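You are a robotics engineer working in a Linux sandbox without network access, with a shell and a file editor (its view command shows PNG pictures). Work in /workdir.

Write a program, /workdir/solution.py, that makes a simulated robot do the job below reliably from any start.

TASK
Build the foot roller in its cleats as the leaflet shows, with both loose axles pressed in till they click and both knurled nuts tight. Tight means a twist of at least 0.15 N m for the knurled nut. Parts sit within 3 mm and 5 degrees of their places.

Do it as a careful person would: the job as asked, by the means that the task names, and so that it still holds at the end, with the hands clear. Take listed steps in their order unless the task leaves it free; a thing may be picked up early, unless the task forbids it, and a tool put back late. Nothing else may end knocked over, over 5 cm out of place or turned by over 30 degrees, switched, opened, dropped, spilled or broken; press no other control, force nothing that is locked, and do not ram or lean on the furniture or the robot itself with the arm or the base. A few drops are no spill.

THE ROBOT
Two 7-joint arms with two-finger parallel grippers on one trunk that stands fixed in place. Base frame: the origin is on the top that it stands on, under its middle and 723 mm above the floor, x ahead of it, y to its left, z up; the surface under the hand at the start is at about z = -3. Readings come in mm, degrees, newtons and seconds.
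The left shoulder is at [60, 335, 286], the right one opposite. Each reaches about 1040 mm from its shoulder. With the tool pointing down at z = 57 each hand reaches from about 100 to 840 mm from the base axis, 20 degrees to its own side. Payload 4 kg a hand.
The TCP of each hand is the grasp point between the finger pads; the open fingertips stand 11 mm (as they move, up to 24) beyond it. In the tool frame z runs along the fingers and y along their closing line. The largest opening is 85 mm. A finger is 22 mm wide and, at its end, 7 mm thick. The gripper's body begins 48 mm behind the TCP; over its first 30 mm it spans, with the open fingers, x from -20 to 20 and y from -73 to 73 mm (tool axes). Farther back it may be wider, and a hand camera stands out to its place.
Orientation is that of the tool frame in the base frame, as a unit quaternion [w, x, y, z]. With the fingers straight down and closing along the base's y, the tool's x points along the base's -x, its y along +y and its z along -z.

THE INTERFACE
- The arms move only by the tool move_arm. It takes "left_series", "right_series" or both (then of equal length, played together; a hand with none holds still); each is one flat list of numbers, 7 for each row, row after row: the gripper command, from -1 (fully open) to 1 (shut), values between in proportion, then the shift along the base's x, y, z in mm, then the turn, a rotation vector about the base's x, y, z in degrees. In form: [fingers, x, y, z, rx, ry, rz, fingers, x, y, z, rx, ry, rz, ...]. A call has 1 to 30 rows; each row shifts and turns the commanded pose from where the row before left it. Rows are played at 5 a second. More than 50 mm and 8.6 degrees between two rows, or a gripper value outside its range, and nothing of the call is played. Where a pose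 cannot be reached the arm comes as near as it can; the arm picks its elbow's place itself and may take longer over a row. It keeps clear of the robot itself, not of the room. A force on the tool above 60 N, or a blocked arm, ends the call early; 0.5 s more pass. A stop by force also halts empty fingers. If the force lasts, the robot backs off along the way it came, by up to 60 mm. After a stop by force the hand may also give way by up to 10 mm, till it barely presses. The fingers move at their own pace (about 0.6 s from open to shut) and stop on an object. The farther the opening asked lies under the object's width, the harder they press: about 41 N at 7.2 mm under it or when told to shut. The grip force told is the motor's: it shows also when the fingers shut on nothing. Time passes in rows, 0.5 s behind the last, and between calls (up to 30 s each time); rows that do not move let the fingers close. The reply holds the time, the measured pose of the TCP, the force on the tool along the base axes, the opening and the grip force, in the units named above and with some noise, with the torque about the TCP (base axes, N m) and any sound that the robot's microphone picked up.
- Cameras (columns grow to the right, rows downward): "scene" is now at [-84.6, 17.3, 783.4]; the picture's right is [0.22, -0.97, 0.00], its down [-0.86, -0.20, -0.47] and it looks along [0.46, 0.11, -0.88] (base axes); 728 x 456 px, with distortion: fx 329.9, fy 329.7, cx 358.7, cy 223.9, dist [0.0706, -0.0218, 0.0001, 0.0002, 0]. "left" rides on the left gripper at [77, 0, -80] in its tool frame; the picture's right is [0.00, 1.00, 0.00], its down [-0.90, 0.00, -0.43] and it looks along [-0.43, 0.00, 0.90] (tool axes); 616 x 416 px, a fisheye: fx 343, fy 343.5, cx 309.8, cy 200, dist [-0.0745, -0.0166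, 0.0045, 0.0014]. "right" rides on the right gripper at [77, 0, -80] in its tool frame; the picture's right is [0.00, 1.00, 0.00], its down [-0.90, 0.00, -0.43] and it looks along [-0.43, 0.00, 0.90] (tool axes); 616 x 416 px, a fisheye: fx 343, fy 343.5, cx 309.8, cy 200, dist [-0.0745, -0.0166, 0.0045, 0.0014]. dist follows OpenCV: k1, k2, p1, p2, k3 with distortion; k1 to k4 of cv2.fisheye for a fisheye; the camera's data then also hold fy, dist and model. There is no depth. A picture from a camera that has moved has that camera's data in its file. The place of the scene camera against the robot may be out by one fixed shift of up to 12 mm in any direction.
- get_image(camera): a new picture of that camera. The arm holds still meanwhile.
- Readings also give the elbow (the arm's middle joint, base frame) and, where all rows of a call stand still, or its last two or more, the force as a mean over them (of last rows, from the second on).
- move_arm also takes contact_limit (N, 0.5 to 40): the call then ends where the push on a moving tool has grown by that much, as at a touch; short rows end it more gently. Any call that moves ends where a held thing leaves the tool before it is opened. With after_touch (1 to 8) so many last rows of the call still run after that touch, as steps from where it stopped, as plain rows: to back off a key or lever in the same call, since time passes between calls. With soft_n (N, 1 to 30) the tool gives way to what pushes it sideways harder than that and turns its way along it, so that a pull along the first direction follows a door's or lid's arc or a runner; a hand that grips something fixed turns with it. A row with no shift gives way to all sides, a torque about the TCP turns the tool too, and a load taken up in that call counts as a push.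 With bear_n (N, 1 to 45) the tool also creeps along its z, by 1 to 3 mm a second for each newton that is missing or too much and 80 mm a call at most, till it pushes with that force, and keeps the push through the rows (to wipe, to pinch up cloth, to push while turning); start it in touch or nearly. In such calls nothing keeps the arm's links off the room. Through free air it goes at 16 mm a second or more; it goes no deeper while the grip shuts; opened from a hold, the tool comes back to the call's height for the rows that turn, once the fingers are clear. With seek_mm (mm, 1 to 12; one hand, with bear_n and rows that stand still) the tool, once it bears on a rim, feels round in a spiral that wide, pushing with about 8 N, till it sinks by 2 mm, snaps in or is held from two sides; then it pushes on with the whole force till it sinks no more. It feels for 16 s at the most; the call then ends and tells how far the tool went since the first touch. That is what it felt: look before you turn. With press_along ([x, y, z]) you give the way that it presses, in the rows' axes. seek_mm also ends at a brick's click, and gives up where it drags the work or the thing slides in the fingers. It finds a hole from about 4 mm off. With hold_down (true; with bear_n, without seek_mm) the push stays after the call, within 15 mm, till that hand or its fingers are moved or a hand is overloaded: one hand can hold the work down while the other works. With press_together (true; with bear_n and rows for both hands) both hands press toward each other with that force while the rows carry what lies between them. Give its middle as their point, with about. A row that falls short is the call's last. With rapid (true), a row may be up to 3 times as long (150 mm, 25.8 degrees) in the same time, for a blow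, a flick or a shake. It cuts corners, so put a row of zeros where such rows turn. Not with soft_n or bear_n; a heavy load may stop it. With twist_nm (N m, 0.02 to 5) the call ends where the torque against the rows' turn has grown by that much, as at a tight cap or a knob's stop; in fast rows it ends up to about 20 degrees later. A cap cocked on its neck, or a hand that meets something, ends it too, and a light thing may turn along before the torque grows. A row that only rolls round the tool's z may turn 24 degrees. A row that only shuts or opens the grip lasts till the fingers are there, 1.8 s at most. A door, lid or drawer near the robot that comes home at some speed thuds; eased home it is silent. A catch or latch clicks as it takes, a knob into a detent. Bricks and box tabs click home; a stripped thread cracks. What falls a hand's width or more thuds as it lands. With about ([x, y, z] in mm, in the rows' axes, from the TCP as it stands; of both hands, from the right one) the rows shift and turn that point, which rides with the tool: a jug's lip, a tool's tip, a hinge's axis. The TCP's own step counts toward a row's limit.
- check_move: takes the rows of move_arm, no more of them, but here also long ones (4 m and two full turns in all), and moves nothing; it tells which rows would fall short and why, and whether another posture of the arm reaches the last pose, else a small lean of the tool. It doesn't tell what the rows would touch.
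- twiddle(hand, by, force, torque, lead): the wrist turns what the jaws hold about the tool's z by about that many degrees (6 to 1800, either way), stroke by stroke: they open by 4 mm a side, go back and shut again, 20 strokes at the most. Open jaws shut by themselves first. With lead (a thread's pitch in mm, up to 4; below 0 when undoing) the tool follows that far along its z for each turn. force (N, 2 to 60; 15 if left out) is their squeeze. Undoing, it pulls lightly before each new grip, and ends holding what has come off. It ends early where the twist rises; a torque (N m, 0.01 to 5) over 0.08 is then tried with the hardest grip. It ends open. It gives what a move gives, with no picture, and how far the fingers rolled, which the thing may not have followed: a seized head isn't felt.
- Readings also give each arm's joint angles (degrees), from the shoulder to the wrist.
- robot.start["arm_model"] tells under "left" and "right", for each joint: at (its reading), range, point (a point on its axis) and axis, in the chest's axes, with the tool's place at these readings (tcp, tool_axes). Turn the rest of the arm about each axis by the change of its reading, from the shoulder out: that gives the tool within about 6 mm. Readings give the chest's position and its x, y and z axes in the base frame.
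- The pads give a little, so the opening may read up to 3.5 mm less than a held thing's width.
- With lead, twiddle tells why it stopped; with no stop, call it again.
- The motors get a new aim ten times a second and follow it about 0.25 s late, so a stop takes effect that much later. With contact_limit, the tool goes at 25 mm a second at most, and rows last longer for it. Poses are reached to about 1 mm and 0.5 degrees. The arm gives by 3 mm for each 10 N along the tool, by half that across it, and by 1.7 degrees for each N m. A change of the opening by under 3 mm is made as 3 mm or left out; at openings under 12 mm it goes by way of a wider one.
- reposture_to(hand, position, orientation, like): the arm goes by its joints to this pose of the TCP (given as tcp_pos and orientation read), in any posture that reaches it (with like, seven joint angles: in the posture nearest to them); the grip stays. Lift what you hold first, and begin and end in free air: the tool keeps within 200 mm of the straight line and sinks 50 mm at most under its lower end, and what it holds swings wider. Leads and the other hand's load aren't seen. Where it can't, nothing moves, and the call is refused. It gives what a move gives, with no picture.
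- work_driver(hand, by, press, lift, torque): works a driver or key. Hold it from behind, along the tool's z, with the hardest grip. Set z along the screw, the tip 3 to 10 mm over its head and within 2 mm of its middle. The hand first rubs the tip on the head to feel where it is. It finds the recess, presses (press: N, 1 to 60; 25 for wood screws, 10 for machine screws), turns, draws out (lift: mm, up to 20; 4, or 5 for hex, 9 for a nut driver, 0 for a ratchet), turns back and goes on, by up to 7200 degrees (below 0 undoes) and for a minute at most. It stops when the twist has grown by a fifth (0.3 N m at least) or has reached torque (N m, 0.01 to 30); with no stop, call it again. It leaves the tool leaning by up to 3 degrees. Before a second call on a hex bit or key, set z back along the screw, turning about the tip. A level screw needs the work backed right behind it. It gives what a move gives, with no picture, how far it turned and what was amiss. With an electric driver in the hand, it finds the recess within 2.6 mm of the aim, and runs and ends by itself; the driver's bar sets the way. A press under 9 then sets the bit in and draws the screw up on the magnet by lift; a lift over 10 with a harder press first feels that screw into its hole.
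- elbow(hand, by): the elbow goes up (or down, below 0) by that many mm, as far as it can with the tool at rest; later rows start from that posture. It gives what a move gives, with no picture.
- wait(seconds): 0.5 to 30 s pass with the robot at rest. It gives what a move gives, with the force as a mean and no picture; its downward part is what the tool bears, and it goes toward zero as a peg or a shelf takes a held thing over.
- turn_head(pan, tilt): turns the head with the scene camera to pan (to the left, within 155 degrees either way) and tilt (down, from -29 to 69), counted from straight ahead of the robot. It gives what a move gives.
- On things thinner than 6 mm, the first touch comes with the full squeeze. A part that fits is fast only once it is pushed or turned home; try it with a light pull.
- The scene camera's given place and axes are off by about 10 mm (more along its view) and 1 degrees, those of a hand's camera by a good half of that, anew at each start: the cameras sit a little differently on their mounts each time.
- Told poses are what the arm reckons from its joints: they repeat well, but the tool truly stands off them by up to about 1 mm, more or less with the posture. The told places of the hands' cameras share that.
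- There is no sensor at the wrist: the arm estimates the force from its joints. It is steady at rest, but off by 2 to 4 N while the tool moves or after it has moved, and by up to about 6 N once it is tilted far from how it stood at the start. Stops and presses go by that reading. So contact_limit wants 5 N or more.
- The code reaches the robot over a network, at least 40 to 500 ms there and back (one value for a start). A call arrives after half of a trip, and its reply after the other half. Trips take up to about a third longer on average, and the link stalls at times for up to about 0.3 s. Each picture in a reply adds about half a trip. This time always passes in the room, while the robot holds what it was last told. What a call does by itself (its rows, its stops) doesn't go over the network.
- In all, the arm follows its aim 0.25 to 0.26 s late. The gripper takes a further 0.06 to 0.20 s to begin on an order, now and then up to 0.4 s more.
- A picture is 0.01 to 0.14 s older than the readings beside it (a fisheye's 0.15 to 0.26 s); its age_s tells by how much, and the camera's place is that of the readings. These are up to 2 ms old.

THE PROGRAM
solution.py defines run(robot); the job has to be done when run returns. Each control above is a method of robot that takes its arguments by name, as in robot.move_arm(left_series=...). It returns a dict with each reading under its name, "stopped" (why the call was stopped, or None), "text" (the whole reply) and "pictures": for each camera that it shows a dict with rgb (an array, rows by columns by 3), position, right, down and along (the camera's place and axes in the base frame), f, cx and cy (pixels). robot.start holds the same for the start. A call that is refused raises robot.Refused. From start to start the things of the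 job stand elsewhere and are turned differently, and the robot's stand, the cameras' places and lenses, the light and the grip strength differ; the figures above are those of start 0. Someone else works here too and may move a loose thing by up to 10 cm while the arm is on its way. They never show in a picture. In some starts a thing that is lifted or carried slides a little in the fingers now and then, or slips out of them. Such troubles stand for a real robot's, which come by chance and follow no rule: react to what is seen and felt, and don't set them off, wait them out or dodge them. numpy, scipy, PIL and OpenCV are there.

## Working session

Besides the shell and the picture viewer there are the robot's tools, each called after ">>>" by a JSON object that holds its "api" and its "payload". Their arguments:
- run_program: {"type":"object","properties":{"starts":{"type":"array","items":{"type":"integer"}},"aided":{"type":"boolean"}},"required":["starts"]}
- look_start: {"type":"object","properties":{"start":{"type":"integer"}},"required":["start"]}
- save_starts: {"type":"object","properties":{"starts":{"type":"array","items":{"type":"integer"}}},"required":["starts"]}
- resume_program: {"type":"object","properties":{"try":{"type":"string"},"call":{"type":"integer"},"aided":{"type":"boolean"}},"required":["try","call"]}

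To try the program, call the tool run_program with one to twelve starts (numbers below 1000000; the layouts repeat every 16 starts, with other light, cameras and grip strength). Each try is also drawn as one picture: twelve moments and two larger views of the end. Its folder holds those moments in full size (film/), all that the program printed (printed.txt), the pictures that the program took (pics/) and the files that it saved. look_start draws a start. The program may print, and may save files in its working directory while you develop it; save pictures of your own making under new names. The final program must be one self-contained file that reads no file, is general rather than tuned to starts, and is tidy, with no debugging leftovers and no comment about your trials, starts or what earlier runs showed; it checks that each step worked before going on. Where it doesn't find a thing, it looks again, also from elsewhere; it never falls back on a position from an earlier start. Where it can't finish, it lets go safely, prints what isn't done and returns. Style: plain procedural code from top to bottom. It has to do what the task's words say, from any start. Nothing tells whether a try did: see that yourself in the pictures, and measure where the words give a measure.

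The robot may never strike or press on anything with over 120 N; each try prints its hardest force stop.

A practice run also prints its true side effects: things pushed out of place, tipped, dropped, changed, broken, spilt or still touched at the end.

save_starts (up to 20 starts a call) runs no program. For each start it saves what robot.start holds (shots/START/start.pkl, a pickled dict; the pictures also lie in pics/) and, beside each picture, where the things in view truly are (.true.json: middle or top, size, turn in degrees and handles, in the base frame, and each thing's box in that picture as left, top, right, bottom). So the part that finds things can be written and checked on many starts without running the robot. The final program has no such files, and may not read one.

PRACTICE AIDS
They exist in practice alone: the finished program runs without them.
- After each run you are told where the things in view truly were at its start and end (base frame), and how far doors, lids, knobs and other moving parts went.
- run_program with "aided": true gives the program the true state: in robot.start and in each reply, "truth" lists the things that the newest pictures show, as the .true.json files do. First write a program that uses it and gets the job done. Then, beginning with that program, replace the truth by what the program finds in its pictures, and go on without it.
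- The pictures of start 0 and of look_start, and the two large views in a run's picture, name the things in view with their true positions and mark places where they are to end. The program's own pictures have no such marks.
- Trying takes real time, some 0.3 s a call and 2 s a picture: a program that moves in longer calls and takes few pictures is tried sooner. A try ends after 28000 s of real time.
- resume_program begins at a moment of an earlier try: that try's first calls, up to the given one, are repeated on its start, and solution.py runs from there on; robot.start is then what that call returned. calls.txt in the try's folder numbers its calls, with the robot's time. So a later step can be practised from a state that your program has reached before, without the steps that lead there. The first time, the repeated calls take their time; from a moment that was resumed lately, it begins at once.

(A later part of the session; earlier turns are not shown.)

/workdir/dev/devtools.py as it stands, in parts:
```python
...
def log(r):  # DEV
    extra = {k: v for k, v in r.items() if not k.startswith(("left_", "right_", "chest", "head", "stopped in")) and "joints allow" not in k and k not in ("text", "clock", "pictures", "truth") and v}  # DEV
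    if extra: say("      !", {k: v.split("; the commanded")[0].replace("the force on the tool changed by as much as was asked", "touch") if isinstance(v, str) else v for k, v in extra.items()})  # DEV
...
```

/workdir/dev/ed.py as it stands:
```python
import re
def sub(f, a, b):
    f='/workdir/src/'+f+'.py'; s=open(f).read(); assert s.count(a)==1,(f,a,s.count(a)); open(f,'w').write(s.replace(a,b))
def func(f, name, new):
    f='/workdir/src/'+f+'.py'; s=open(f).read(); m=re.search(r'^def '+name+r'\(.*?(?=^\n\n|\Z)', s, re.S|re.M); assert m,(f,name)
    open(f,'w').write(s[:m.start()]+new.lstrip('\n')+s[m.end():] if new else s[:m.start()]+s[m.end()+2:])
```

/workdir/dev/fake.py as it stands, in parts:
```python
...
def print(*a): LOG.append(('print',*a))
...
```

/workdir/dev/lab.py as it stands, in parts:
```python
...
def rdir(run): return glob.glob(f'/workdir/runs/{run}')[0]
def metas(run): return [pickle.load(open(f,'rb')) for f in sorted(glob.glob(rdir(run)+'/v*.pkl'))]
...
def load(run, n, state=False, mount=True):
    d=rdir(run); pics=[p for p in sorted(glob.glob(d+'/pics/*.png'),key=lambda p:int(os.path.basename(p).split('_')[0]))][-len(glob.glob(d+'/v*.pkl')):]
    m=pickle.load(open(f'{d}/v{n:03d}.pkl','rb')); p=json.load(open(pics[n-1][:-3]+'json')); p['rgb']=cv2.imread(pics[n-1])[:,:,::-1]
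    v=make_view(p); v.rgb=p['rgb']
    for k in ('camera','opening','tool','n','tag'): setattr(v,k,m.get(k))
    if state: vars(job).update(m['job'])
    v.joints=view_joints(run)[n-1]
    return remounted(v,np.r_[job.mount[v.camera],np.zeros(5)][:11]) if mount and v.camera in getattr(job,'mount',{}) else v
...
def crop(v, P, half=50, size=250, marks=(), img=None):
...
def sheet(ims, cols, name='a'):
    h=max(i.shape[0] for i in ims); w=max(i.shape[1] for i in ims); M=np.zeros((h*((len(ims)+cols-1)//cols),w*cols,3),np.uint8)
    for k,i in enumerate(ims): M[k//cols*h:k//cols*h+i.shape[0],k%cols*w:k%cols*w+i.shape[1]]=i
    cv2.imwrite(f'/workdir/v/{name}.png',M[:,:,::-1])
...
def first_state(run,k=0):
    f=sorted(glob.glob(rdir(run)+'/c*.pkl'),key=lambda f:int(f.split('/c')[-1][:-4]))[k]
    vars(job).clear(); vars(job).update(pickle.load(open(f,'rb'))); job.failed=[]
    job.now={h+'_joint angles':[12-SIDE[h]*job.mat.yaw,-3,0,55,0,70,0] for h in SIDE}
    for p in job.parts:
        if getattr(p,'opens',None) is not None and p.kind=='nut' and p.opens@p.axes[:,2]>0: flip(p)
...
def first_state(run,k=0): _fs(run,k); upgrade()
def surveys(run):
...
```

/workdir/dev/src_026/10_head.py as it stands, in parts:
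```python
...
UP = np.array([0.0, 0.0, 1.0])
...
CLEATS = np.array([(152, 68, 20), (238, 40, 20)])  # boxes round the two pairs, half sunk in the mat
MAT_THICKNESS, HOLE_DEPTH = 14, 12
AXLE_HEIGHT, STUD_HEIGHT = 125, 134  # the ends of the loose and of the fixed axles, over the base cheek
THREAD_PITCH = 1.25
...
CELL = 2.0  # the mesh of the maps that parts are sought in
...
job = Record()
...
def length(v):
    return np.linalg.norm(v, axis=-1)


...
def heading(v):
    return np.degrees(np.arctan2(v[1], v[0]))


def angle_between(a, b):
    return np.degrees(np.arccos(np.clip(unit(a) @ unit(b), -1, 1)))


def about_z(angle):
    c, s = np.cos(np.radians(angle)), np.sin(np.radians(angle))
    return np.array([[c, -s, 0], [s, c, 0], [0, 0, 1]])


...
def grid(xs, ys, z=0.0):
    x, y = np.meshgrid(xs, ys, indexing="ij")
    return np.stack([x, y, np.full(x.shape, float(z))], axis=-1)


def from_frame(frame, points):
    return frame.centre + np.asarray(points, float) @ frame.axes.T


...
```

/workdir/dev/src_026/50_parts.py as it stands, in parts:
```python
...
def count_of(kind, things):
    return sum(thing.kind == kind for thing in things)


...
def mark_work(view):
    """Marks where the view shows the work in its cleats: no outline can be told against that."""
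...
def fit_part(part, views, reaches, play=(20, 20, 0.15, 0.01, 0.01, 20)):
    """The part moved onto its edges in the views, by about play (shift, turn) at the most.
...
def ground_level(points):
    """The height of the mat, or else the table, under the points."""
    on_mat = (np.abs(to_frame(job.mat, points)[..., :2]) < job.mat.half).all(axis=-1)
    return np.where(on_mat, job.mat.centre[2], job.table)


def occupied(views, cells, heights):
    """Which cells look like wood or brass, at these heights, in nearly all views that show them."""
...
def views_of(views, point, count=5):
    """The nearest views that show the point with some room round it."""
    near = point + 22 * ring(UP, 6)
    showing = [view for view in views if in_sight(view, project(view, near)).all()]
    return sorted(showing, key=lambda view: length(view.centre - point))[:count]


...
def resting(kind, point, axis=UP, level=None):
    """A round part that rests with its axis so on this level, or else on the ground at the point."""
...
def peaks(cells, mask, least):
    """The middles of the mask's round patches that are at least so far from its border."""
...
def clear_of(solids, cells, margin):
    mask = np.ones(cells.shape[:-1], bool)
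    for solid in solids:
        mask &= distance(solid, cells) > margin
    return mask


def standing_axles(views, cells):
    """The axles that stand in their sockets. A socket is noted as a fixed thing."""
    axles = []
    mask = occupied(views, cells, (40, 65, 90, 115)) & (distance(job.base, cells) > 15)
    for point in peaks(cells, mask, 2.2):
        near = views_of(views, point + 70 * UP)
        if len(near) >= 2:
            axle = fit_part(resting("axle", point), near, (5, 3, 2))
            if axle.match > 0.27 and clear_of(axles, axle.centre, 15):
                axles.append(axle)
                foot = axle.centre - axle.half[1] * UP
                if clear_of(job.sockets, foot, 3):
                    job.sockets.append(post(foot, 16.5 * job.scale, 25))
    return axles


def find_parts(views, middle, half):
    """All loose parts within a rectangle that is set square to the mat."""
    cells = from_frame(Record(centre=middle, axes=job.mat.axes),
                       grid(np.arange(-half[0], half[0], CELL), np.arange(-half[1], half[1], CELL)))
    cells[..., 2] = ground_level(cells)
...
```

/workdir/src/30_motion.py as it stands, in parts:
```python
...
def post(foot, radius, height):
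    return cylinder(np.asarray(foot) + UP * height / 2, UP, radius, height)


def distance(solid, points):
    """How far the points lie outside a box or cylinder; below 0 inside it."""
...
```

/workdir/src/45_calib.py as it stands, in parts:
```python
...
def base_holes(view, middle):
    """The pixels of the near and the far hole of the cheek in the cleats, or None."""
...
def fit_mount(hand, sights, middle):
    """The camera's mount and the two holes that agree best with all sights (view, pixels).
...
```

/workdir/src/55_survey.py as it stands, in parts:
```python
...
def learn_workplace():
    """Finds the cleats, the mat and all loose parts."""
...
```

View /workdir/v/a.png

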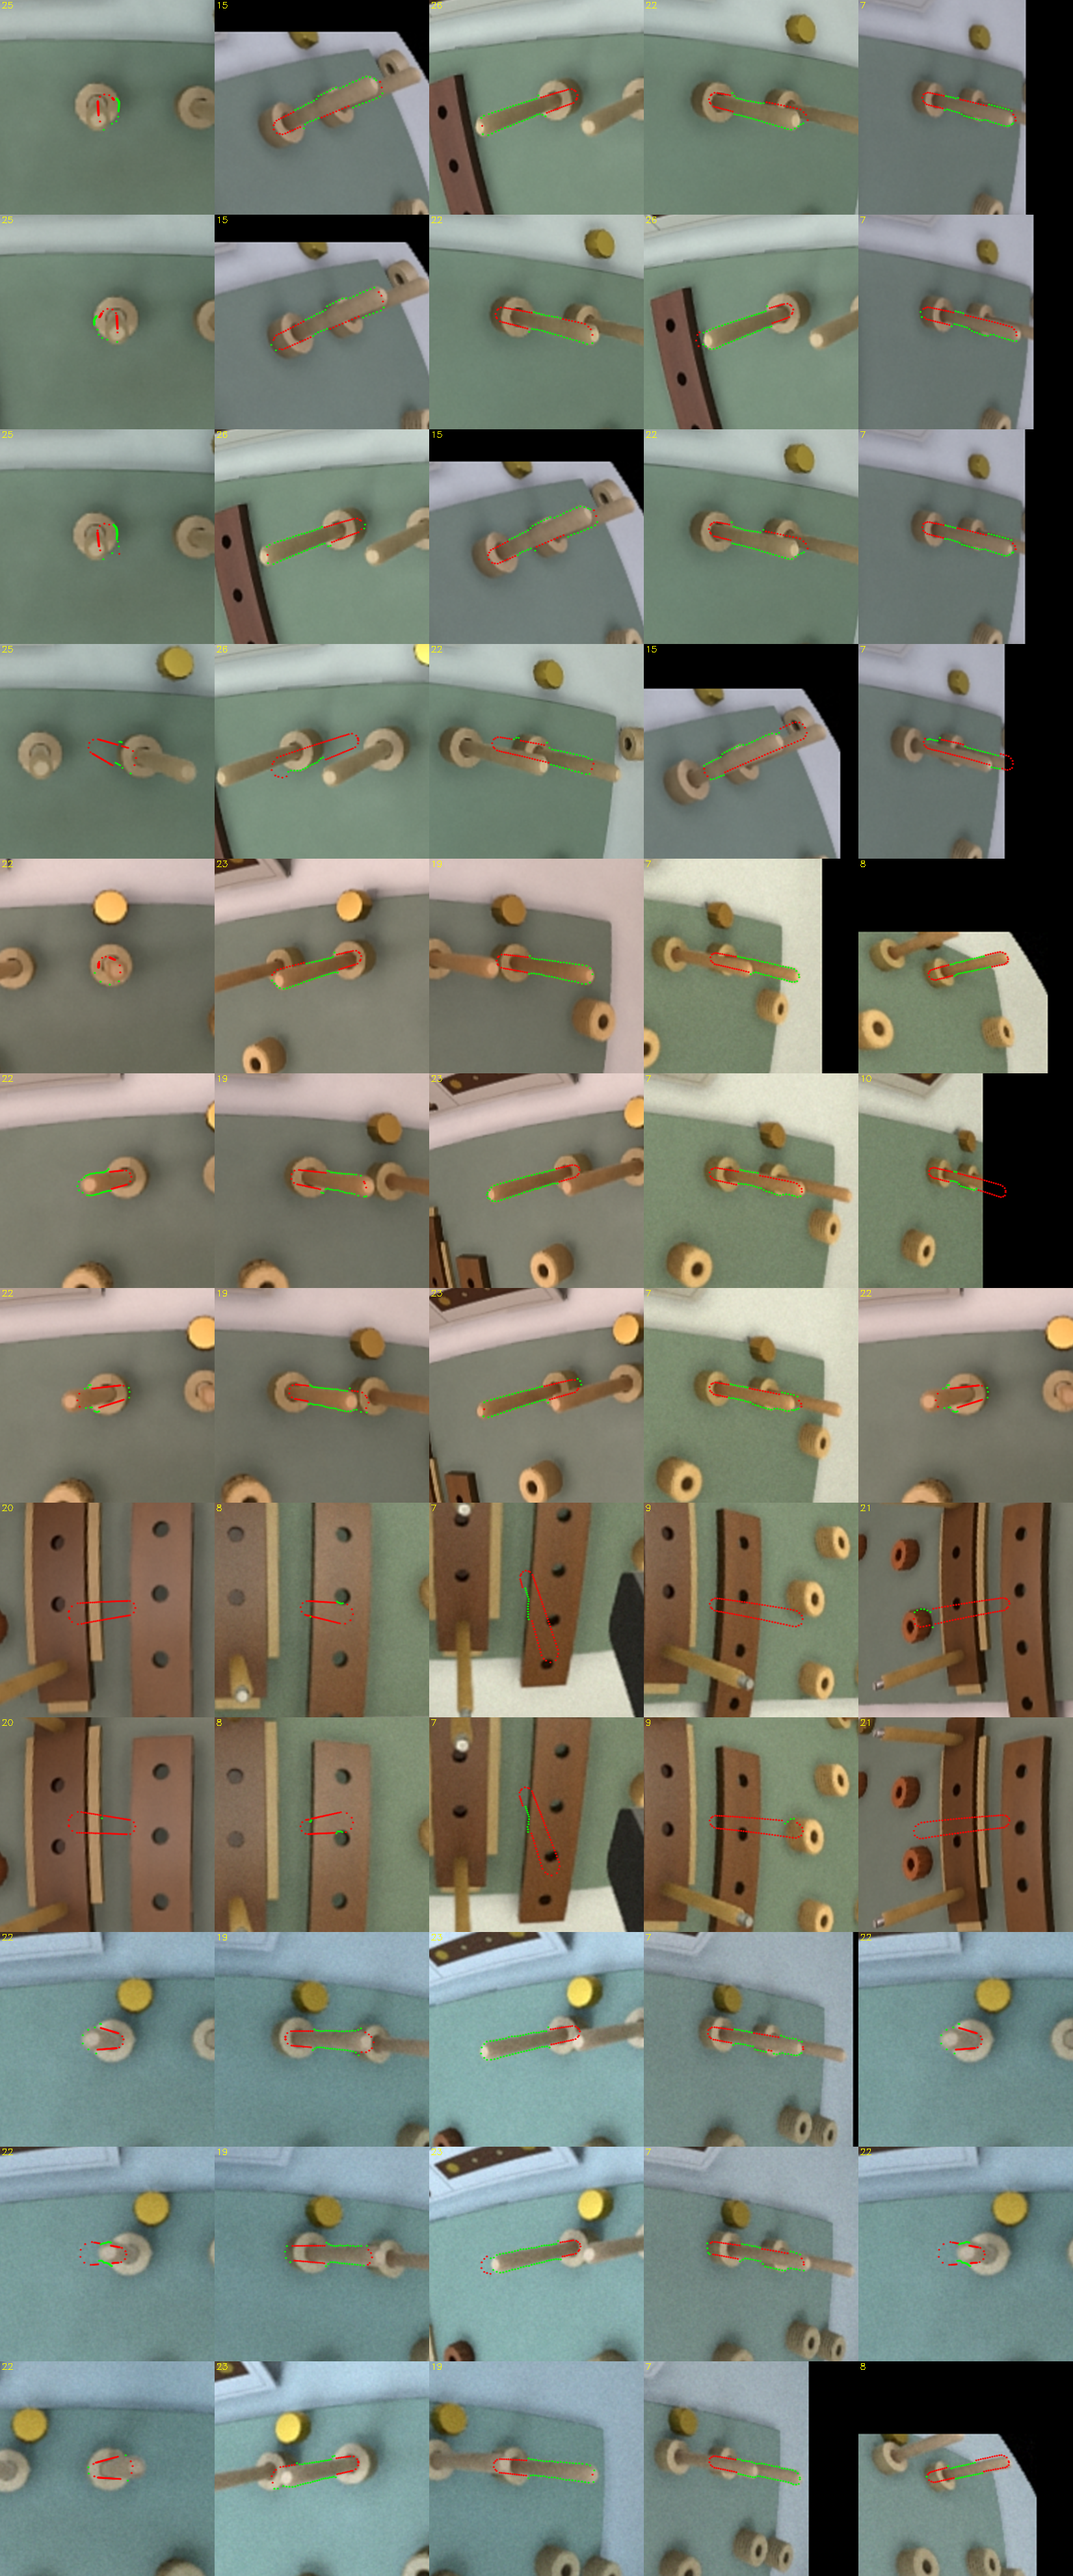

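```bash
cd /workdir && cat > dev/t_axle.py <<'EOF'
exec(open('/workdir/dev/lab.py').read())
def say(*a): pass
runs=[os.path.basename(d) for d in sorted(glob.glob('/workdir/runs/02[246]_*')) if os.path.exists(d+'/v024.pkl')]
for run in sys.argv[2:] or runs[int(sys.argv[1])::2]:
    first_state(run); M=metas(run); cl=job.top['right'].centre.copy(); start=int(run.split('start')[1])
    H=[np.array([float(x) for x in m.split()]) for m in re.findall(r'hover \w+ axle \[([^\]]*)\]',open(rdir(run)+'/log.txt').read())]
    def find_workplace(): return job.base.centre.copy()
    def calibrate(hand,cleats):
        V=[load(run,m['n'],mount=False) for m in M if m['camera']==hand and m['tag'] in('cal','survey')]
        S=[(v,base_holes(v,cl)) for v in V]; S=[s for s in S if s[1] is not None]
        fit=fit_mount(hand,S,cl); job.mount[hand]=fit.mount
        job.top[hand]=Record(centre=(fit.near+fit.far)/2,axes=about_z(heading(fit.far-fit.near)),scale=length(fit.far-fit.near)/52)
        return [v for v in V if v.tag=='survey']
    def find_parts(views,middle,half):
        cells = from_frame(Record(centre=middle, axes=job.mat.axes), grid(np.arange(-half[0], half[0], CELL), np.arange(-half[1], half[1], CELL)))
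        cells[..., 2] = ground_level(cells); views = [mark_work(view) for view in views]
        mask = occupied(views, cells, (40, 65, 90, 115)) & (distance(job.base, cells) > 15)
        depth = ndimage.gaussian_filter(ndimage.distance_transform_edt(mask), 1) * CELL
        line=run[4:]
        for point in peaks(cells,mask,1.5):
            if len(sys.argv)>2:
              for h in (16,18,20,22,25): 
                s=fit_part(post(point,16*job.scale,h*job.scale),views_of(views,point),(8,5,3,2)); print('    h',h,'m %.2f g %.2f'%(s.match,s.grow),end='')
              print()
            s=fit_part(post(point,16*job.scale,20*job.scale),views_of(views,point),(8,5,3,2))
            near = views_of([v for v in views if angle_between(v.centre-point,UP)>12], point + 70 * UP)
            a=fit_part(resting("axle", s.centre), near, (2,),(0.15,)*3+(0.01,)*3)
            line+=' | d %.1f s %.2f a %.2f n %d e %.1f'%(depth[length(cells-point)<1][0],s.match,a.match,len(near),min(length((h-a.centre)[:2]) for h in H))
        print(line,flush=True)
    job.sockets=[]; learn_workplace()
EOF
python3 dev/t_axle.py 0 026_start41 024_start70 022_start18 2>&1
```

```text
    h 16 m 0.42 g -0.44    h 18 m 0.44 g -0.35    h 20 m 0.39 g -0.32    h 22 m 0.45 g -0.35    h 25 m 0.57 g -0.50
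    h 16 m 0.40 g -0.16    h 18 m 0.43 g -0.06    h 20 m 0.47 g -0.09    h 22 m 0.51 g -0.16    h 25 m 0.65 g -0.35
    h 16 m 0.41 g -0.18    h 18 m 0.43 g -0.14    h 20 m 0.45 g -0.11    h 22 m 0.51 g -0.15    h 25 m 0.65 g -0.37
    h 16 m 0.40 g -0.18    h 18 m 0.45 g -0.05    h 20 m 0.48 g -0.09    h 22 m 0.47 g -0.16    h 25 m 0.64 g -0.34
    h 16 m 0.42 g -0.45    h 18 m 0.38 g -0.38    h 20 m 0.38 g -0.34    h 22 m 0.41 g -0.36    h 25 m 0.57 g -0.50
start41 | d 5.3 s 0.39 a 0.36 n 5 e 0.9 | d 4.9 s 0.47 a 0.35 n 4 e 1.2 | d 2.0 s 0.45 a 0.35 n 4 e 1.2 | d 1.8 s 0.48 a 0.44 n 4 e 1.3 | d 1.6 s 0.38 a 0.36 n 5 e 0.9
    h 16 m 0.39 g -0.34    h 18 m 0.42 g -0.28    h 20 m 0.44 g -0.28    h 22 m 0.46 g -0.30    h 25 m 0.61 g -0.43
    h 16 m 0.37 g -0.07    h 18 m 0.40 g -0.09    h 20 m 0.45 g -0.08    h 22 m 0.47 g -0.13    h 25 m 0.54 g -0.28
    h 16 m 0.41 g -0.35    h 18 m 0.40 g -0.27    h 20 m 0.44 g -0.25    h 22 m 0.45 g -0.28    h 25 m 0.55 g -0.46
    h 16 m 0.42 g -0.33    h 18 m 0.40 g -0.26    h 20 m 0.42 g -0.26    h 22 m 0.48 g -0.32    h 25 m 0.61 g -0.46
start70 | d 5.1 s 0.44 a 0.35 n 3 e 0.8 | d 5.1 s 0.45 a 0.31 n 4 e 1.0 | d 3.3 s 0.44 a 0.35 n 5 e 0.7 | d 3.2 s 0.42 a 0.36 n 3 e 0.8
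    h 16 m 0.45 g -0.18    h 18 m 0.49 g -0.15    h 20 m 0.51 g -0.19    h 22 m 0.60 g -0.28    h 25 m 0.76 g -0.56
    h 16 m 0.49 g -0.30    h 18 m 0.49 g -0.24    h 20 m 0.54 g -0.28    h 22 m 0.61 g -0.28    h 25 m 0.71 g -0.46
    h 16 m 0.51 g -0.32    h 18 m 0.51 g -0.27    h 20 m 0.51 g -0.27    h 22 m 0.58 g -0.26    h 25 m 0.71 g -0.46
    h 16 m 0.44 g -0.19    h 18 m 0.49 g -0.15    h 20 m 0.51 g -0.26    h 22 m 0.59 g -0.28    h 25 m 0.75 g -0.57
start18 | d 6.5 s 0.51 a 0.42 n 3 e 1.2 | d 6.4 s 0.54 a 0.32 n 3 e 0.9 | d 3.7 s 0.51 a 0.32 n 3 e 0.9 | d 2.9 s 0.51 a 0.42 n 3 e 1.1
```

```bash
cd /workdir && sed -i 's/(16,18,20,22,25)/(25,26,27,28,30)/; s/16\*job.scale/15.5*job.scale/g; s/20\*job.scale/27*job.scale/; s/(2,),(0.15,)\*3+(0.01,)\*3)/(3,2))/' dev/t_axle.py && python3 dev/t_axle.py 0 026_start41 024_start70 022_start18 2>&1
```

```text
    h 25 m 0.57 g -0.05    h 26 m 0.60 g -0.11    h 27 m 0.61 g -0.19    h 28 m 0.58 g -0.26    h 30 m 0.53 g -0.40
    h 25 m 0.64 g 0.10    h 26 m 0.60 g 0.03    h 27 m 0.60 g -0.05    h 28 m 0.59 g -0.10    h 30 m 0.49 g -0.14
    h 25 m 0.64 g 0.11    h 26 m 0.62 g 0.01    h 27 m 0.60 g -0.04    h 28 m 0.57 g -0.09    h 30 m 0.50 g -0.17
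    h 25 m 0.63 g 0.08    h 26 m 0.63 g 0.01    h 27 m 0.60 g -0.01    h 28 m 0.56 g -0.10    h 30 m 0.53 g -0.15
    h 25 m 0.56 g -0.05    h 26 m 0.60 g -0.12    h 27 m 0.59 g -0.23    h 28 m 0.59 g -0.30    h 30 m 0.54 g -0.41
start41 | d 5.3 s 0.61 a 0.35 n 5 e 1.4 | d 4.9 s 0.60 a 0.36 n 4 e 0.9 | d 2.0 s 0.60 a 0.36 n 4 e 0.9 | d 1.8 s 0.60 a 0.45 n 4 e 1.0 | d 1.6 s 0.59 a 0.35 n 5 e 1.0
    h 25 m 0.61 g -0.04    h 26 m 0.60 g -0.12    h 27 m 0.57 g -0.19    h 28 m 0.59 g -0.23    h 30 m 0.56 g -0.25
    h 25 m 0.56 g 0.07    h 26 m 0.52 g 0.03    h 27 m 0.56 g -0.06    h 28 m 0.52 g -0.09    h 30 m 0.47 g -0.19
    h 25 m 0.58 g -0.06    h 26 m 0.58 g -0.11    h 27 m 0.61 g -0.19    h 28 m 0.55 g -0.25    h 30 m 0.56 g -0.28
    h 25 m 0.56 g -0.07    h 26 m 0.55 g -0.12    h 27 m 0.57 g -0.19    h 28 m 0.57 g -0.22    h 30 m 0.54 g -0.28
start70 | d 5.1 s 0.57 a 0.41 n 3 e 0.6 | d 5.1 s 0.56 a 0.40 n 4 e 2.0 | d 3.3 s 0.61 a 0.35 n 5 e 0.2 | d 3.2 s 0.57 a 0.41 n 3 e 0.5
    h 25 m 0.78 g -0.12    h 26 m 0.71 g -0.19    h 27 m 0.67 g -0.24    h 28 m 0.60 g -0.26    h 30 m 0.60 g -0.33
    h 25 m 0.66 g -0.00    h 26 m 0.70 g -0.06    h 27 m 0.67 g -0.12    h 28 m 0.65 g -0.16    h 30 m 0.56 g -0.21
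    h 25 m 0.69 g -0.01    h 26 m 0.70 g -0.09    h 27 m 0.68 g -0.11    h 28 m 0.64 g -0.15    h 30 m 0.60 g -0.22
    h 25 m 0.76 g -0.11    h 26 m 0.73 g -0.18    h 27 m 0.69 g -0.26    h 28 m 0.61 g -0.27    h 30 m 0.61 g -0.33
start18 | d 6.5 s 0.67 a 0.45 n 3 e 1.0 | d 6.4 s 0.67 a 0.39 n 3 e 1.7 | d 3.7 s 0.68 a 0.39 n 3 e 1.7 | d 2.9 s 0.69 a 0.50 n 3 e 1.0
```

```bash
cd /workdir && cat > /tmp/e.py <<'EOF'
exec(open('/workdir/dev/ed.py').read())
func('50_parts','standing_axles','''
def standing_axles(views, cells):
    """The axles that stand upright. A socket round one's foot tells its place best, and is noted."""
    axles = []
    mask = occupied(views, cells, (40, 65, 90, 115)) & (distance(job.base, cells) > 15)
    for point in peaks(cells, mask, 2.2):
        near = views_of(views, point + 70 * UP, 6)
        from_aside = [view for view in near if angle_between(view.centre - point, UP) > 12]
        if len(from_aside) < 2:
            continue
        socket = fit_part(post(point, *SOCKET * job.scale), near, (8, 5, 3, 2))
        in_socket = socket.match > 0.33
        axle = fit_part(resting("axle", socket.centre if in_socket else point), from_aside, (4, 3, 2))
        say("   socket", socket.match, "axle", axle.match, len(from_aside))  # DEV
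        if axle.match > (0.18 if in_socket else 0.3) and clear_of(axles, axle.centre, 15):
            axles.append(resting("axle", socket.centre) if in_socket else axle)
            if in_socket and clear_of(job.sockets, socket.centre, 3):
                job.sockets.append(socket)
    return axles
''')
sub('10_head','MAT_THICKNESS, HOLE_DEPTH = 14, 12\n','SOCKET = np.array([15.6, 26])  # radius and height of the blocks that the loose axles stand in\nMAT_THICKNESS, HOLE_DEPTH = 14, 12\n')
EOF
python3 /tmp/e.py; grep -n "socket" src/*.py | cut -c1-170
cat > dev/t_axle2.py <<'EOF'
exec(open('/workdir/dev/lab.py').read())
L=[]
def say(*a):
    if a[0]=='   socket': L.append('s%.2f a%.2f n%d'%(a[1],a[3],a[4]))
runs=[os.path.basename(d) for d in sorted(glob.glob('/workdir/runs/02[1246]_*')) if os.path.exists(d+'/v024.pkl')]
for run in sys.argv[2:] or runs[int(sys.argv[1])::2]:
    H=[np.array([float(x) for x in m.split()]) for m in re.findall(r'hover \w+ axle \[([^\]]*)\]',open(rdir(run)+'/log.txt').read())]
    line=run
    for k,(tag,V,T) in enumerate(surveys(run)):
        if k>2: break
        half=job.mat.half+200
        cells = from_frame(job.mat, grid(np.arange(-half[0], half[0], CELL), np.arange(-half[1], half[1], CELL)))
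        cells[..., 2] = ground_level(cells); views = [mark_work(view) for view in V()]
        L.clear(); job.sockets=[]; A=standing_axles(views,cells)
        line+=f" | {len(A)}/{count_of('axle',job.steps)} "+' '.join(L[:2])+' e '+' '.join('%.1f'%min(length((h-a.centre)[:2]) for h in H) for a in A)
    print(line,flush=True)
EOF
(python3 dev/t_axle2.py 0 > /tmp/l0.txt 2>&1 & python3 dev/t_axle2.py 1 > /tmp/l1.txt 2>&1; wait); cat /tmp/l0.txt /tmp/l1.txt | sed 's/| 0\/0  e *//g'
```

```text
src/30_motion.py:161:    return solids + job.fixed + job.sockets + (job.parts if but is None else others_than(but))
src/50_parts.py:305:    """The axles that stand upright. A socket round one's foot tells its place best, and is noted."""
src/50_parts.py:313:        socket = fit_part(post(point, *SOCKET * job.scale), near, (8, 5, 3, 2))
src/50_parts.py:314:        in_socket = socket.match > 0.33
src/50_parts.py:315:        axle = fit_part(resting("axle", socket.centre if in_socket else point), from_aside, (4, 3, 2))
src/50_parts.py:316:        say("   socket", socket.match, "axle", axle.match, len(from_aside))  # DEV
src/50_parts.py:317:        if axle.match > (0.18 if in_socket else 0.3) and clear_of(axles, axle.centre, 15):
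src/50_parts.py:318:            axles.append(resting("axle", socket.centre) if in_socket else axle)
src/50_parts.py:319:            if in_socket and clear_of(job.sockets, socket.centre, 3):
src/50_parts.py:320:                job.sockets.append(socket)
src/50_parts.py:333:    mask &= clear_of(job.fixed + job.sockets, cells, 4)
src/60_grasp.py:109:    An axle stands only in a socket.
src/60_grasp.py:113:        return [socket.centre - socket.half[1] * UP for socket in job.sockets
src/60_grasp.py:114:                if clear_of(others, socket.centre, 3)]
src/60_grasp.py:117:    room = np.min([distance(solid, spots + 8 * UP) for solid in job.fixed + job.sockets + others], axis=0)
src/60_grasp.py:267:    """Sets what the hand holds down, on the ground or into its socket, and lets go of it."""
src/60_grasp.py:278:            say("   socket", tool(hand).centre - release.pose.centre)  # DEV
src/70_build.py:211:            if clear_of(job.parts + job.sockets, part.centre + np.outer(range(-far, 400, 10), sight), 15).all():
src/70_build.py:293:    job.mount, job.top, job.parts, job.sockets, job.faults = {}, {}, [], [], []
021_start10 | 2/2 s0.66 a0.44 n3 s0.64 a0.45 n4 e 0.2 0.4 
021_start12 | 2/2 s0.71 a0.57 n4 s0.75 a0.54 n5 e 0.1 0.4 
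021_start17 | 2/2 s0.70 a0.45 n5 s0.65 a0.40 n4 e 1.3 1.0
021_start19 | 2/2 s0.84 a0.58 n5 s0.86 a0.55 n5 e 0.5 0.2
021_start5 | 2/2 s0.76 a0.54 n5 s0.67 a0.56 n5 e 0.5 0.5 
021_start7 | 2/2 s0.74 a0.55 n5 s0.73 a0.53 n4 e 0.6 0.8 
022_start12 | 2/2 s0.69 a0.57 n4 s0.76 a0.54 n5 e 0.4 0.6 
022_start23 | 2/2 s0.63 a0.41 n5 s0.56 a0.45 n5 e 0.3 0.5 
022_start26 | 2/2 s0.69 a0.52 n6 s0.90 a0.57 n5 e 0.4 0.6 
022_start29 | 2/2 s0.69 a0.50 n4 s0.68 a0.47 n5 e 0.4 0.1
022_start31 | 2/2 s0.57 a0.35 n4 s0.57 a0.41 n3 e 0.9 0.8 
022_start33 | 2/2 s0.55 a0.47 n4 s0.66 a0.50 n5 e 0.5 0.6 | 0/0 s0.08 a0.03 n4 e  
024_start29 | 2/2 s0.68 a0.48 n4 s0.67 a0.41 n4 e 0.7 0.7
024_start61 | 2/2 s0.81 a0.55 n5 s0.72 a0.57 n5 e 0.5 0.0 
024_start63 | 2/2 s0.85 a0.45 n3 s0.80 a0.47 n3 e 0.7 0.3 
024_start65 | 2/2 s0.66 a0.51 n5 s0.76 a0.52 n5 e 0.6 0.8 
024_start67 | 2/2 s0.81 a0.57 n4 s0.85 a0.53 n5 e 0.6 0.8 
024_start69 | 2/2 s0.76 a0.56 n5 s0.65 a0.54 n4 e 1.9 0.2 
026_start35 | 2/2 s0.78 a0.41 n5 s0.75 a0.47 n5 e 1.3 1.3 
026_start37 | 2/2 s0.72 a0.52 n5 s0.64 a0.47 n5 e 0.4 0.4 
026_start39 | 2/2 s0.82 a0.53 n5 s0.74 a0.56 n5 e 0.8 0.4 
026_start41 | 2/2 s0.37 a0.23 n5 s0.34 a0.32 n4 e 0.6 0.7 | 1/1 s0.56 a0.33 n4 e 0.9 | 1/1 s0.48 a0.32 n6 s0.00 a0.18 n2 e 0.8
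021_start11 | 2/2 s0.71 a0.49 n4 s0.83 a0.48 n4 e 0.2 0.1 | 0/1  e  
021_start13 | 2/2 s0.88 a0.53 n5 s0.75 a0.57 n6 e 0.5 0.6 
021_start18 | 2/2 s0.70 a0.52 n3 s0.83 a0.45 n3 e 0.7 1.2 
021_start20 | 2/2 s0.75 a0.46 n3 s0.70 a0.54 n3 e 0.8 0.7 | 0/0 s0.14 a0.05 n5 s0.07 a0.04 n6 e  | 0/0 s0.12 a0.05 n4 s0.09 a0.06 n5 e 
021_start6 | 2/2 s0.76 a0.59 n5 s0.75 a0.56 n5 e 0.6 1.1 | 0/0 s0.00 a0.03 n4 e 
021_start8 | 2/2 s0.77 a0.56 n4 s0.86 a0.51 n5 e 0.7 0.8
022_start18 | 2/2 s0.68 a0.52 n4 s0.75 a0.45 n3 e 0.6 0.7 
022_start25 | 2/2 s0.85 a0.46 n4 s0.67 a0.54 n3 e 0.1 0.2
022_start28 | 2/2 s0.67 a0.57 n4 s0.81 a0.49 n4 e 0.5 0.6
022_start30 | 2/2 s0.88 a0.50 n5 s0.68 a0.51 n3 e 0.5 0.1 
022_start32 | 2/2 s0.79 a0.47 n4 s0.61 a0.57 n4 e 0.4 0.3
022_start34 | 2/2 s0.76 a0.45 n3 s0.72 a0.56 n3 e 0.5 0.3 
024_start60 | 2/2 s0.77 a0.54 n5 s0.76 a0.46 n5 e 0.9 0.7 
024_start62 | 2/2 s0.77 a0.46 n5 s0.71 a0.57 n5 e 0.1 0.5 
024_start64 | 2/2 s0.90 a0.46 n4 s0.70 a0.51 n3 e 0.5 0.5 
024_start66 | 2/2 s0.75 a0.52 n4 s0.84 a0.52 n5 e 0.6 1.1
024_start68 | 2/2 s0.85 a0.45 n3 s0.77 a0.56 n4 e 0.3 0.3 
024_start70 | 2/2 s0.68 a0.47 n3 s0.60 a0.44 n4 e 0.6 1.0 | 0/0 s0.05 a0.03 n4 s0.00 a0.01 n4 e 
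026_start36 | 2/2 s0.67 a0.53 n4 s0.77 a0.48 n4 e 0.5 0.9 | 1/2 s0.75 a0.57 n4 s0.76 a0.57 n4 e 0.5 
026_start38 | 2/2 s0.57 a0.40 n4 s0.66 a0.54 n3 e 0.4 1.0 | 0/1 s0.04 a0.05 n4 s0.12 a0.02 n4 e  | 0/1 s0.00 a0.06 n4 s0.00 a0.00 n4 e 
026_start40 | 2/2 s0.81 a0.55 n5 s0.73 a0.57 n5 e 1.0 0.9 | 1/2 s0.77 a0.57 n5 e 0.9 
026_start42 | 2/2 s0.69 a0.46 n5 s0.80 a0.55 n5 e 0.5 0.6 | 0/1  e  | 0/1 s0.55 a0.00 n4 e 
```

```bash
cd /workdir && for d in runs/02[1246]_*; do echo -n "${d#runs/} "; awk '/STEP 16/{p=1} /STEP 17/{p=0} p && / at \[/' $d/log.txt | sed -E 's/.* at (\[[^]]*\]).*/\1/' | tr -s ' ' | tr '\n' ' '; echo -n " nut "; awk '/STEP 17/{p=1} p && / at \[/{print; exit}' $d/log.txt | sed -E 's/.* at (\[[^]]*\]).*/\1/'| tr -s ' '; done | grep -v '^$'; tail -25 runs/026_start41/log.txt | cut -c1-150 | grep -v seen; ls runs/026_start41/film
```

```text
021_start10 [-0.02 0.72 0.49]  nut [0.2 0.24 7.84]
021_start11 [ 0.41 -0.11 3.21]  nut [-0.35 0.35 7.11]
021_start12 [0.09 0.14 0.69]  nut [0.11 0.47 6.11]
021_start13 [ 0.07 0.45 -0.33]  nut [0.07 0.1 7.04]
021_start17 [ 0.69 -0.18 1.78]  nut [-1.1 -0.62 7.07]
021_start18 [ 0.14 -0.74 2.22]  nut [0.41 0.47 8.96]
021_start19 [ 0.79 -0.23 -0.63]  nut [0.56 0.65 6.44]
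021_start20 [ 0.25 -0.27 0.81]  nut [ 0.11 -0.28 8.75]
021_start5 [0.73 0.88 0.54]  nut [-0.6 0.89 6.68]
021_start6 [ 0.28 -0.49 0.96]  nut [-0.24 0.35 7.19]
021_start7 [0.43 0.02 0.58]  nut [ 0.28 -0.17 7.58]
021_start8 [ 0.14 -0.31 1.06]  nut [-0.04 0.45 8.63]
022_start12 [ 0.2 -0.19 -0.18]  nut [-0.27 0.4 6.68]
022_start18 [-0.11 0.58 0.24]  nut [-0.3 0.46 8.71]
022_start23 [0.09 0.54 2.45]  nut [0.08 0.35 7.9 ]
022_start25 [0.21 0.32 0.1 ]  nut [-0.24 0.55 6.71]
022_start26 [-0.58 0.07 -0.1 ]  nut [0.13 0.42 6.1 ]
022_start28 [ 0.52 -0.19 -0.17]  nut [0.21 0.43 6.56]
022_start29  nut 022_start30 [-0.11 -0.37 0.32]  nut [ 0.22 1.45 11.86]
022_start31 [ 0.29 0.09 -0.14]  nut [-0.88 0.74 6.04]
022_start32 [ 0.05 0.37 -0.09]  nut [-0.63 0.16 7.24]
022_start33 [-0.18 -0.06 -0.41]  nut [-0.69 -0.3 6.55]
022_start34 [ 0.2 0.24 -0.11]  nut [0.08 0.02 8.63]
024_start29 [-0.44 -0.19 -0.17]  nut [0.44 0.28 7.6 ]
024_start60 [ 0.13 -0.13 0.45]  nut [ 0.5 -0.06 7.39]
024_start61 [-0.85 -0.31 -0.24]  nut [0.29 0.52 7.24]
024_start62 [ 0.32 -0.36 0.18]  nut [-0.11 0.05 11.51]
024_start63 [ 0.1 -0. 0.02]  nut [0.08 0.13 6.27]
024_start64 [ 0.2 0.39 -0.06]  nut [0.02 0.52 7.46]
024_start65 [ 0.15 -0.27 -0.06]  nut [-0.79 -0.1 7.1 ]
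024_start66 [-0.21 -0.22 0.32]  nut [-0.64 0.05 8.9 ]
024_start67 [ 0.49 0.79 -0.13]  nut [-0.02 -0.28 6.33]
024_start68 [ 0.34 -0.05 -0.09]  nut [0.06 0.33 8.49]
024_start69 [-0.07 -0.48 2.11]  nut [-0.15 0.13 6.81]
024_start70 [0.05 0.07 2.39]  nut [0.26 0.52 7.3 ]
026_start35 [0.39 0.31 6.21] [0.24 0.19 6.28]  nut 026_start36 [ 0.43 0.46 17. ] [-0.35 0.52 11.91]  nut 026_start37  nut [-0.32 0.24 7.18]
026_start38  nut 026_start39  nut 026_start40 [-0.01 0.08 17.3 ] [-0.38 0.14 12.46]  nut 026_start41  nut [ 0.25 0.06 11.47]
026_start42  nut 
[1889 c839 v167]    hover left nut [521.73 456.63   0.02] moved [-1.68 -0.43  0.  ] match 0.97 grow 0.12 grip -102.4 0.0 [ 0.    0.   21.62] 3.43
[1895 c842 v167]    held [ 0.35  0.48 21.58] width 27.3 26.25 [0.6, -1.1, 1.3] 78.5
[1914 c845 v167]       ! {'stopped': 'stopped in row 10 (left hand): touch'}
[1914 c845 v167]    at [ 0.25  0.06 11.47] F [1.7, 0.6, 1.9] T [-0.23, 0.27, -0.03] w 27.3 g 78.3 j7 -142.9
[1917 c847 v167] STEP 18 nut -78.0 124 real 2863
[1948 c864 v171]    near nut [ 475.68 -306.22    0.16] [ 0. -0.  1.] 0.49 -> nut [ 476.11 -306.62    0.03] [-0.  0.  1.] 0.88 [168, 169, 170, 171] [-0
[1954 c868 v172]    hover right nut [ 476.12 -306.47    0.03] moved [ 0.    0.15 -0.  ] match 0.94 grow -0.02 grip -12.4 0.0 [ 0.    0.   21.62] 7.13
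[1960 c871 v172]    held [ 0.09 -0.45 21.46] width 26.5 26.25 [-0.9, 0.9, 0.0] 78.6
[1973 c874 v172]    MISCHIEF ['drop', 0, 8]
[1977 c877 v172] TROUBLE let fall for a test
[2058 c920 v185]    side nut [-0.01  0.97] [308.95 291.44 337.13 291.2 ]
[2058 c920 v185] TROUBLE no nut is to be had
[2131 c963 v198]    side nut [-0.03  0.96] [303.67 289.45 332.82 289.29]
[2131 c963 v198] TROUBLE no nut is to be had
[2207 c1006 v211]    side nut [-0.01  1.  ] [308.33 291.41 336.46 291.18]
[2207 c1006 v211] TROUBLE no nut is to be had
[2279 c1048 v224]    side nut [-0.04  1.2 ] [303.41 289.98 332.59 289.84]
[2279 c1048 v224] TROUBLE no nut is to be had
[2353 c1091 v237]    side nut [-0.01  1.01] [308.52 292.54 336.66 292.31]
[2353 c1091 v237] TROUBLE no nut is to be had
[2432 c1134 v250]    side nut [-0.03  1.07] [303.21 289.78 332.31 289.64]
[2432 c1134 v250] TROUBLE no nut is to be had
[2504 c1177 v263]    side nut [-0.01  1.03] [308.2  291.44 336.34 291.22]
[2504 c1177 v263] TROUBLE no nut is to be had
[2510 c1179 v263] DONE 1 left, real 3403
00_0s.png
01_55s.png
02_138s.png
03_221s.png
04_353s.png
05_543s.png
06_854s.png
07_1063s.png
08_1311s.png
09_1631s.png
10_2242s.png
11_2510s.png
```

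```bash
cd /workdir && awk '/STEP 17/{p=1} p' runs/024_start62/log.txt | cut -c1-150 | head -40; cat dev/x_seek.py; cat dev/build.sh; cat dev/dev_head.py 2>/dev/null || ls dev
```

```text
[1108 c537 v95] STEP 17 nut 78.0 124 real 1831
[1130 c551 v99]    near nut [ 517.19 -304.3    12.58] [-1.    0.06 -0.  ] 0.59 -> nut [ 515.9  -304.35   12.67] [ 1.   -0.02 -0.  ] 0.65 [96, 97, 98, 
[1196 c568 v103]    near nut [442.12 403.3   12.59] [0.03 1.   0.  ] 0.65 -> nut [441.29 402.81  12.67] [-0. -1. -0.] 0.58 [100, 101, 102, 103] [0.44]
[1196 c568 v103]    shift nut tilt 90.0 to [ 448.07 -160.42   41.12] -5.0
[1210 c575 v104]    hover right nut [ 515.59 -304.62   12.67] moved [-0.31 -0.27  0.  ] match 0.9 grow 0.43 grip -0.94 -5.0 [-4.    0.   14.34] 2.35
[1216 c578 v104]    held [-3.46  0.25 14.29] width 26.9 25.42 [-1.6, -3.1, 0.7] 42.2
[1225 c583 v104]    shift nut tilt 90.0 to [ 452.83 -176.17   34.47] -65.0
[1230 c586 v105]    hover right nut [ 445.07 -162.6    26.49] moved [-0.68 -0.71  0.01] match 0.98 grow 0.73 grip 26.03 25.0 [-2.    0.   18.84] 3.17
[1235 c589 v105]    held [-2.16 -0.01 18.08] width 26.9 25.42 [-1.2, -3.8, 4.0] 42.7
[1268 c600 v106]    hover right nut [ 447.02 -162.7    24.7 ] moved [ 0.81 -0.36  0.  ] match 0.98 grow 0.42 grip -3.63 0.0 [ 0.    0.   20.76] 7.34
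[1274 c603 v106]    held [ 0.36 -0.06 20.4 ] width 26.9 25.42 [-0.5, -2.4, 3.1] 42.5
[1290 c607 v106]       ! {'stopped': 'stopped in row 11 (right hand): touch'}
[1290 c607 v106]    at [-0.11  0.05 11.51] F [-0.8, -3.7, 3.1] T [0.55, -0.14, 0.06] w 26.9 g 42.7 j7 142.6
[1292 c609 v106] TROUBLE the nut does not go over its stud
[1362 c654 v118]    seen nut [ 446.66 -162.76   24.57] match 0.75 grow 0.4 hue 0.39 tilt 0.0 [-0.  0.  1.] [-0.99 -0.95 -0.88 -0.84 -0.78 -0.75 -0.7  
[1362 c654 v118]    seen nut [442.06 403.13  12.57] match 0.64 grow -0.03 hue 0.35 tilt 90.0 [0.02 1.   0.  ] [ 0.45 -0.47  1.14  0.47  0.73]
[1374 c659 v119]    hover left nut [ 446.39 -163.04   24.57] moved [-0.28 -0.27  0.  ] match 0.98 grow 0.41 grip -3.63 0.0 [ 0.    0.   20.76] 7.21
[1380 c662 v119]    held [ 0.09  0.03 20.93] width 26.9 25.42 [-1.3, -0.6, 2.0] 42.9
[1393 c667 v119]       ! {'stopped': 'stopped in row 7 (left hand): touch'}
[1393 c667 v119]    at [ 0.1  -0.2  19.48] F [-1.5, -0.8, 1.4] T [0.15, -0.19, 0.06] w 26.9 g 43.1 j7 -143.2
[1398 c668 v119]    stroke 288.0 0.0 real 2508
[1398 c668 v119]    at [ 0.4   0.1  17.28] F [-0.5, 0.4, -1.6] T [0.04, -0.23, 0.06] w 27.1 g 42.4 j7 95.7
[1411 c673 v119]    stroke 288.0 1.0 real 2637
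[1411 c673 v119]    at [0.5  0.4  7.98] F [-2.5, -0.3, 0.0] T [-0.03, -0.27, -0.03] w 27.6 g 41.8 j7 98.8
[1424 c678 v119]    stroke 288.0 2.0 real 2739
[1424 c678 v119]    at [0.3  0.   7.38] F [-2.8, 0.5, 1.1] T [0.14, -0.29, -0.04] w 27.1 g 36.3 j7 99.3
[1437 c683 v119]    stroke 288.0 3.0 real 2858
[1437 c683 v119]    at [ 0.6  -0.1   6.18] F [0.4, -0.5, 0.8] T [0.2, -0.29, 0.01] w 27.6 g 41.6 j7 98.8
[1451 c688 v119]    stroke 288.0 4.0 real 2983
[1451 c688 v119]    at [-0.4   0.6   4.88] F [-1.0, -0.5, -0.1] T [0.02, -0.17, -0.08] w 27.6 g 40.5 j7 98.5
[1464 c693 v119]    stroke 288.0 5.0 real 3099
[1464 c693 v119]    at [-0.    0.2   4.38] F [-0.8, 0.4, 0.0] T [0.01, 0.09, -0.05] w 26.9 g 39.6 j7 97.6
[1477 c698 v119]    stroke 288.0 6.0 real 3206
[1477 c698 v119]    at [0.4  0.2  3.38] F [-2.0, -0.4, -1.0] T [0.06, -0.04, 0.04] w 27.6 g 40.7 j7 98.0
[1490 c703 v119]    stroke 288.0 7.0 real 3311
[1490 c703 v119]    at [ 0.2  -0.1   2.48] F [-2.7, -0.8, -0.6] T [0.34, -0.39, 0.01] w 27.1 g 36.6 j7 96.3
[1503 c708 v119]    stroke 288.0 8.0 real 3427
[1503 c708 v119]    at [0.1  0.1  1.48] F [-1.2, -0.3, 0.7] T [0.11, -0.26, 0.0] w 27.6 g 41.3 j7 97.2
[1515 c713 v119]       ! {'stopped': 'stopped in row 7 (left hand): the torque grew by the amount asked'}
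[1515 c713 v119]    stroke 137.6 9.0 real 3514
hand=[h for h in SIDE if job.held[h] is not None][0]; step=job.steps[0]; home=seat(hand,step,job.held[hand].centre)
def show(tag):
    r=job.robot.get_image(camera=hand); T=r.get('truth') or []; T=T['things'] if isinstance(T,dict) else T
    N=[t for t in T if 'nut' in t['name']]; C=[t for t in T if 'cheek' in t['name']]
    n=min(N,key=lambda t:length(tool(hand).centre-t['centre'])) if N else None
    print(tag,(tool(hand).centre-home.centre).round(1),'F',job.now[hand+'_wrist_force'],'w',width(hand),'nut',n and (to_frame(tool(hand),n['centre']).round(1),n['centre'],n.get('tilt')),'cheek',[(c['centre'],c.get('tilt')) for c in C],job.now.get('heard'),job.now['stopped'] and job.now['stopped'][:60])
show('over')
off=_CONF.get('off')
if off: go(hand,shifted(job.aim[hand],home.axes[:,:2]@off))
lower(hand,at_height(job.aim[hand],home.centre[2]),2); show('touch')
_n=note
def note(r):
    if 'seek' in r['text'] or 'touch' in r['text']: print([l for l in r['text'].split('\n') if 'touch' in l or 'seek' in l])
    return _n(r)
seek(hand,8,5); show('seek')
set_fingers(hand,width(hand)+11); job.held[hand]=None; show('open')
job.steps.clear(); withdraw=lambda: None
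#!/bin/bash
# development build with logging
cd /workdir
(cat src/10_head.py; echo "_CONF = $(cat dev/conf.json)  # DEV"; cat dev/devtools.py $(ls src/[2-9]*.py) $1) > solution.py; python3 -m py_compile solution.py
base0.py
brief.sh
build.sh
case.py
conf.json
devtools.py
drops.py
ed.py
fake.py
final.sh
geo.py
kin0.py
l.sh
lab.py
mkparts.py
mont.py
names.py
nuts.py
parts
run_collect.py
seen.py
show.sh
sights.pkl
slides.py
slips.py
src_019
src_020
src_021
src_022b
src_026
t_axle.py
t_axle2.py
t_c41.py
t_flip.py
t_hover.py
t_joint.py
t_learn.py
t_margin.py
t_mc.py
t_none.py
t_nut2.py
t_nut3.py
t_nut4.py
t_nut5.py
t_nut6.py
t_plan.py
t_seen.py
t_size.py
tw.py
x1.py
x2.py
x_ref.py
x_seek.py
```

```bash
cd /workdir && cat dev/devtools.py | sed -n 1,200p; python3 - <<'EOF'
exec(open('/workdir/dev/lab.py').read())
ims=[]
for run in ('026_start38','026_start42','026_start39','026_start37','026_start41'):
    M=metas(run); first_state(run); tag=[m['tag'] for m in M if m['tag'].startswith('survey')][-1]
    V=[load(run,m['n']) for m in M if m['tag']==tag]
    for v in views_of(V,job.base.centre+40*UP,4): ims.append(crop(v,job.base.centre+(20 if run[-2:] in('38','42') else 100)*UP,170,340))
sheet(ims,4)
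EOF
```

```text
import pickle, time, os, json  # DEV
_DEV = Record(n=0, calls=0, t=time.time(), conf={}, done=0)  # DEV
class Counted:  # DEV
    def __init__(self, robot): self._r = robot  # DEV
    def __getattr__(self, name):  # DEV
        f = getattr(self._r, name)  # DEV
        if name in ("start", "Refused"): return f  # DEV
        def call(**k):  # DEV
            r = f(**k); _DEV.calls += 1; _DEV.truth = r.get("truth")  # DEV
            h = k.get("hand") or ("left" if "left_series" in k else "right")  # DEV
            print(_DEV.calls, r.get("clock"), "real", round(time.time() - _DEV.t), name, {a: b for a, b in k.items() if not isinstance(b, list)}, h, *[r.get(h + x) for x in ("_tcp_pos", "_wrist_force", "_torque", "_grip_width", "_joint angles")], r.get("stopped"), file=open("trace.txt", "a"))  # DEV
            return r  # DEV
        return call  # DEV
def state(): return {k: x for k, x in vars(job).items() if k not in ("robot", "now", "views")}  # DEV
def log(r):  # DEV
    extra = {k: v for k, v in r.items() if not k.startswith(("left_", "right_", "chest", "head", "stopped in")) and "joints allow" not in k and k not in ("text", "clock", "pictures", "truth") and v}  # DEV
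    if extra: say("      !", {k: v.split("; the commanded")[0].replace("the force on the tool changed by as much as was asked", "touch") if isinstance(v, str) else v for k, v in extra.items()})  # DEV
def keep(v):  # DEV
    _DEV.n += 1; v.n = _DEV.n  # DEV
    pickle.dump({k: x for k, x in vars(v).items() if k in ("centre", "axes", "camera", "opening", "tool", "n")} | {"tag": getattr(_DEV, "tag", ""), "clock": job.now["clock"], "truth": _DEV.truth, "job": state()}, open(f"v{_DEV.n:03d}.pkl", "wb"))  # DEV
def say(*a):  # DEV
    with np.printoptions(precision=2, suppress=True, linewidth=200): print(f"[{job.now['clock']:.0f} c{_DEV.calls} v{_DEV.n}]", *[round(float(x), 2) if isinstance(x, (float, np.floating)) else x for x in a], file=open('log.txt', 'a'))  # DEV
def full(hand, home):  # DEV
    say("   at", tool(hand).centre - home.centre, "F", job.now[hand + "_wrist_force"], "T", job.now[hand + "_torque"], "w", width(hand), "g", job.now[hand + "_finger_force"], "j7", joints_of(hand)[6])  # DEV
    print(_DEV.calls, job.now["text"], file=open("texts.txt", "a"))  # DEV
def checkpoint(name):  # DEV
    pickle.dump(state(), open(f"c{_DEV.calls}.pkl", "wb"))  # DEV
    if name == "step":  # DEV
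        say("STEP", 19 - len(job.steps), job.steps[0].kind, job.steps[0].place, job.steps[0].level, "real", round(time.time() - _DEV.t))  # DEV
        _DEV.done += 1  # DEV
        if _DEV.done >= _DEV.conf.get("steps", 99): del job.steps[1:]  # DEV
def resumed():  # DEV
    _DEV.conf = conf = _CONF; job.failed = []  # DEV
    if "choices" in conf: conf["mischief"] = conf["choices"][int(os.getcwd().split("start")[-1].split("/")[0]) % len(conf["choices"]) if "start" in os.getcwd() else int(job.now["pictures"]["scene"]["rgb"].sum()) % len(conf["choices"])]; say("CHOICE", os.getcwd(), conf["mischief"])  # DEV
    if job.now["clock"] < 1: return False  # DEV
    saved = pickle.load(open("/workdir/runs/" + conf["state"], "rb")); _DEV.calls = conf.get("call") or int(conf["state"].split("/c")[-1][:-4])  # DEV
    vars(job).update(saved.get("job", saved)); note(job.robot.wait(seconds=0.5))  # DEV
    if conf.get("exec"): exec(open("/workdir/dev/" + conf["exec"]).read(), globals())  # DEV
    return True  # DEV
def mischief(fit):  # DEV
    n = str(19 - len(job.steps)); what = _DEV.conf.get("mischief", {}).pop(n, None)  # DEV
    if what is None: return fit  # DEV
    def drop(hand, step, home):  # DEV
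        say("   MISCHIEF", what)  # DEV
        goal = shifted(home, home.axes[:, :2] @ what[1:]); goal.stroke = home.stroke; go(hand, above(step, goal))  # DEV
        if what[0] == "aim": return fit(hand, step, goal)  # DEV
        set_fingers(hand, width(hand) + 10); job.held[hand] = None; raise Trouble("let fall for a test")  # DEV
    return drop  # DEV
```

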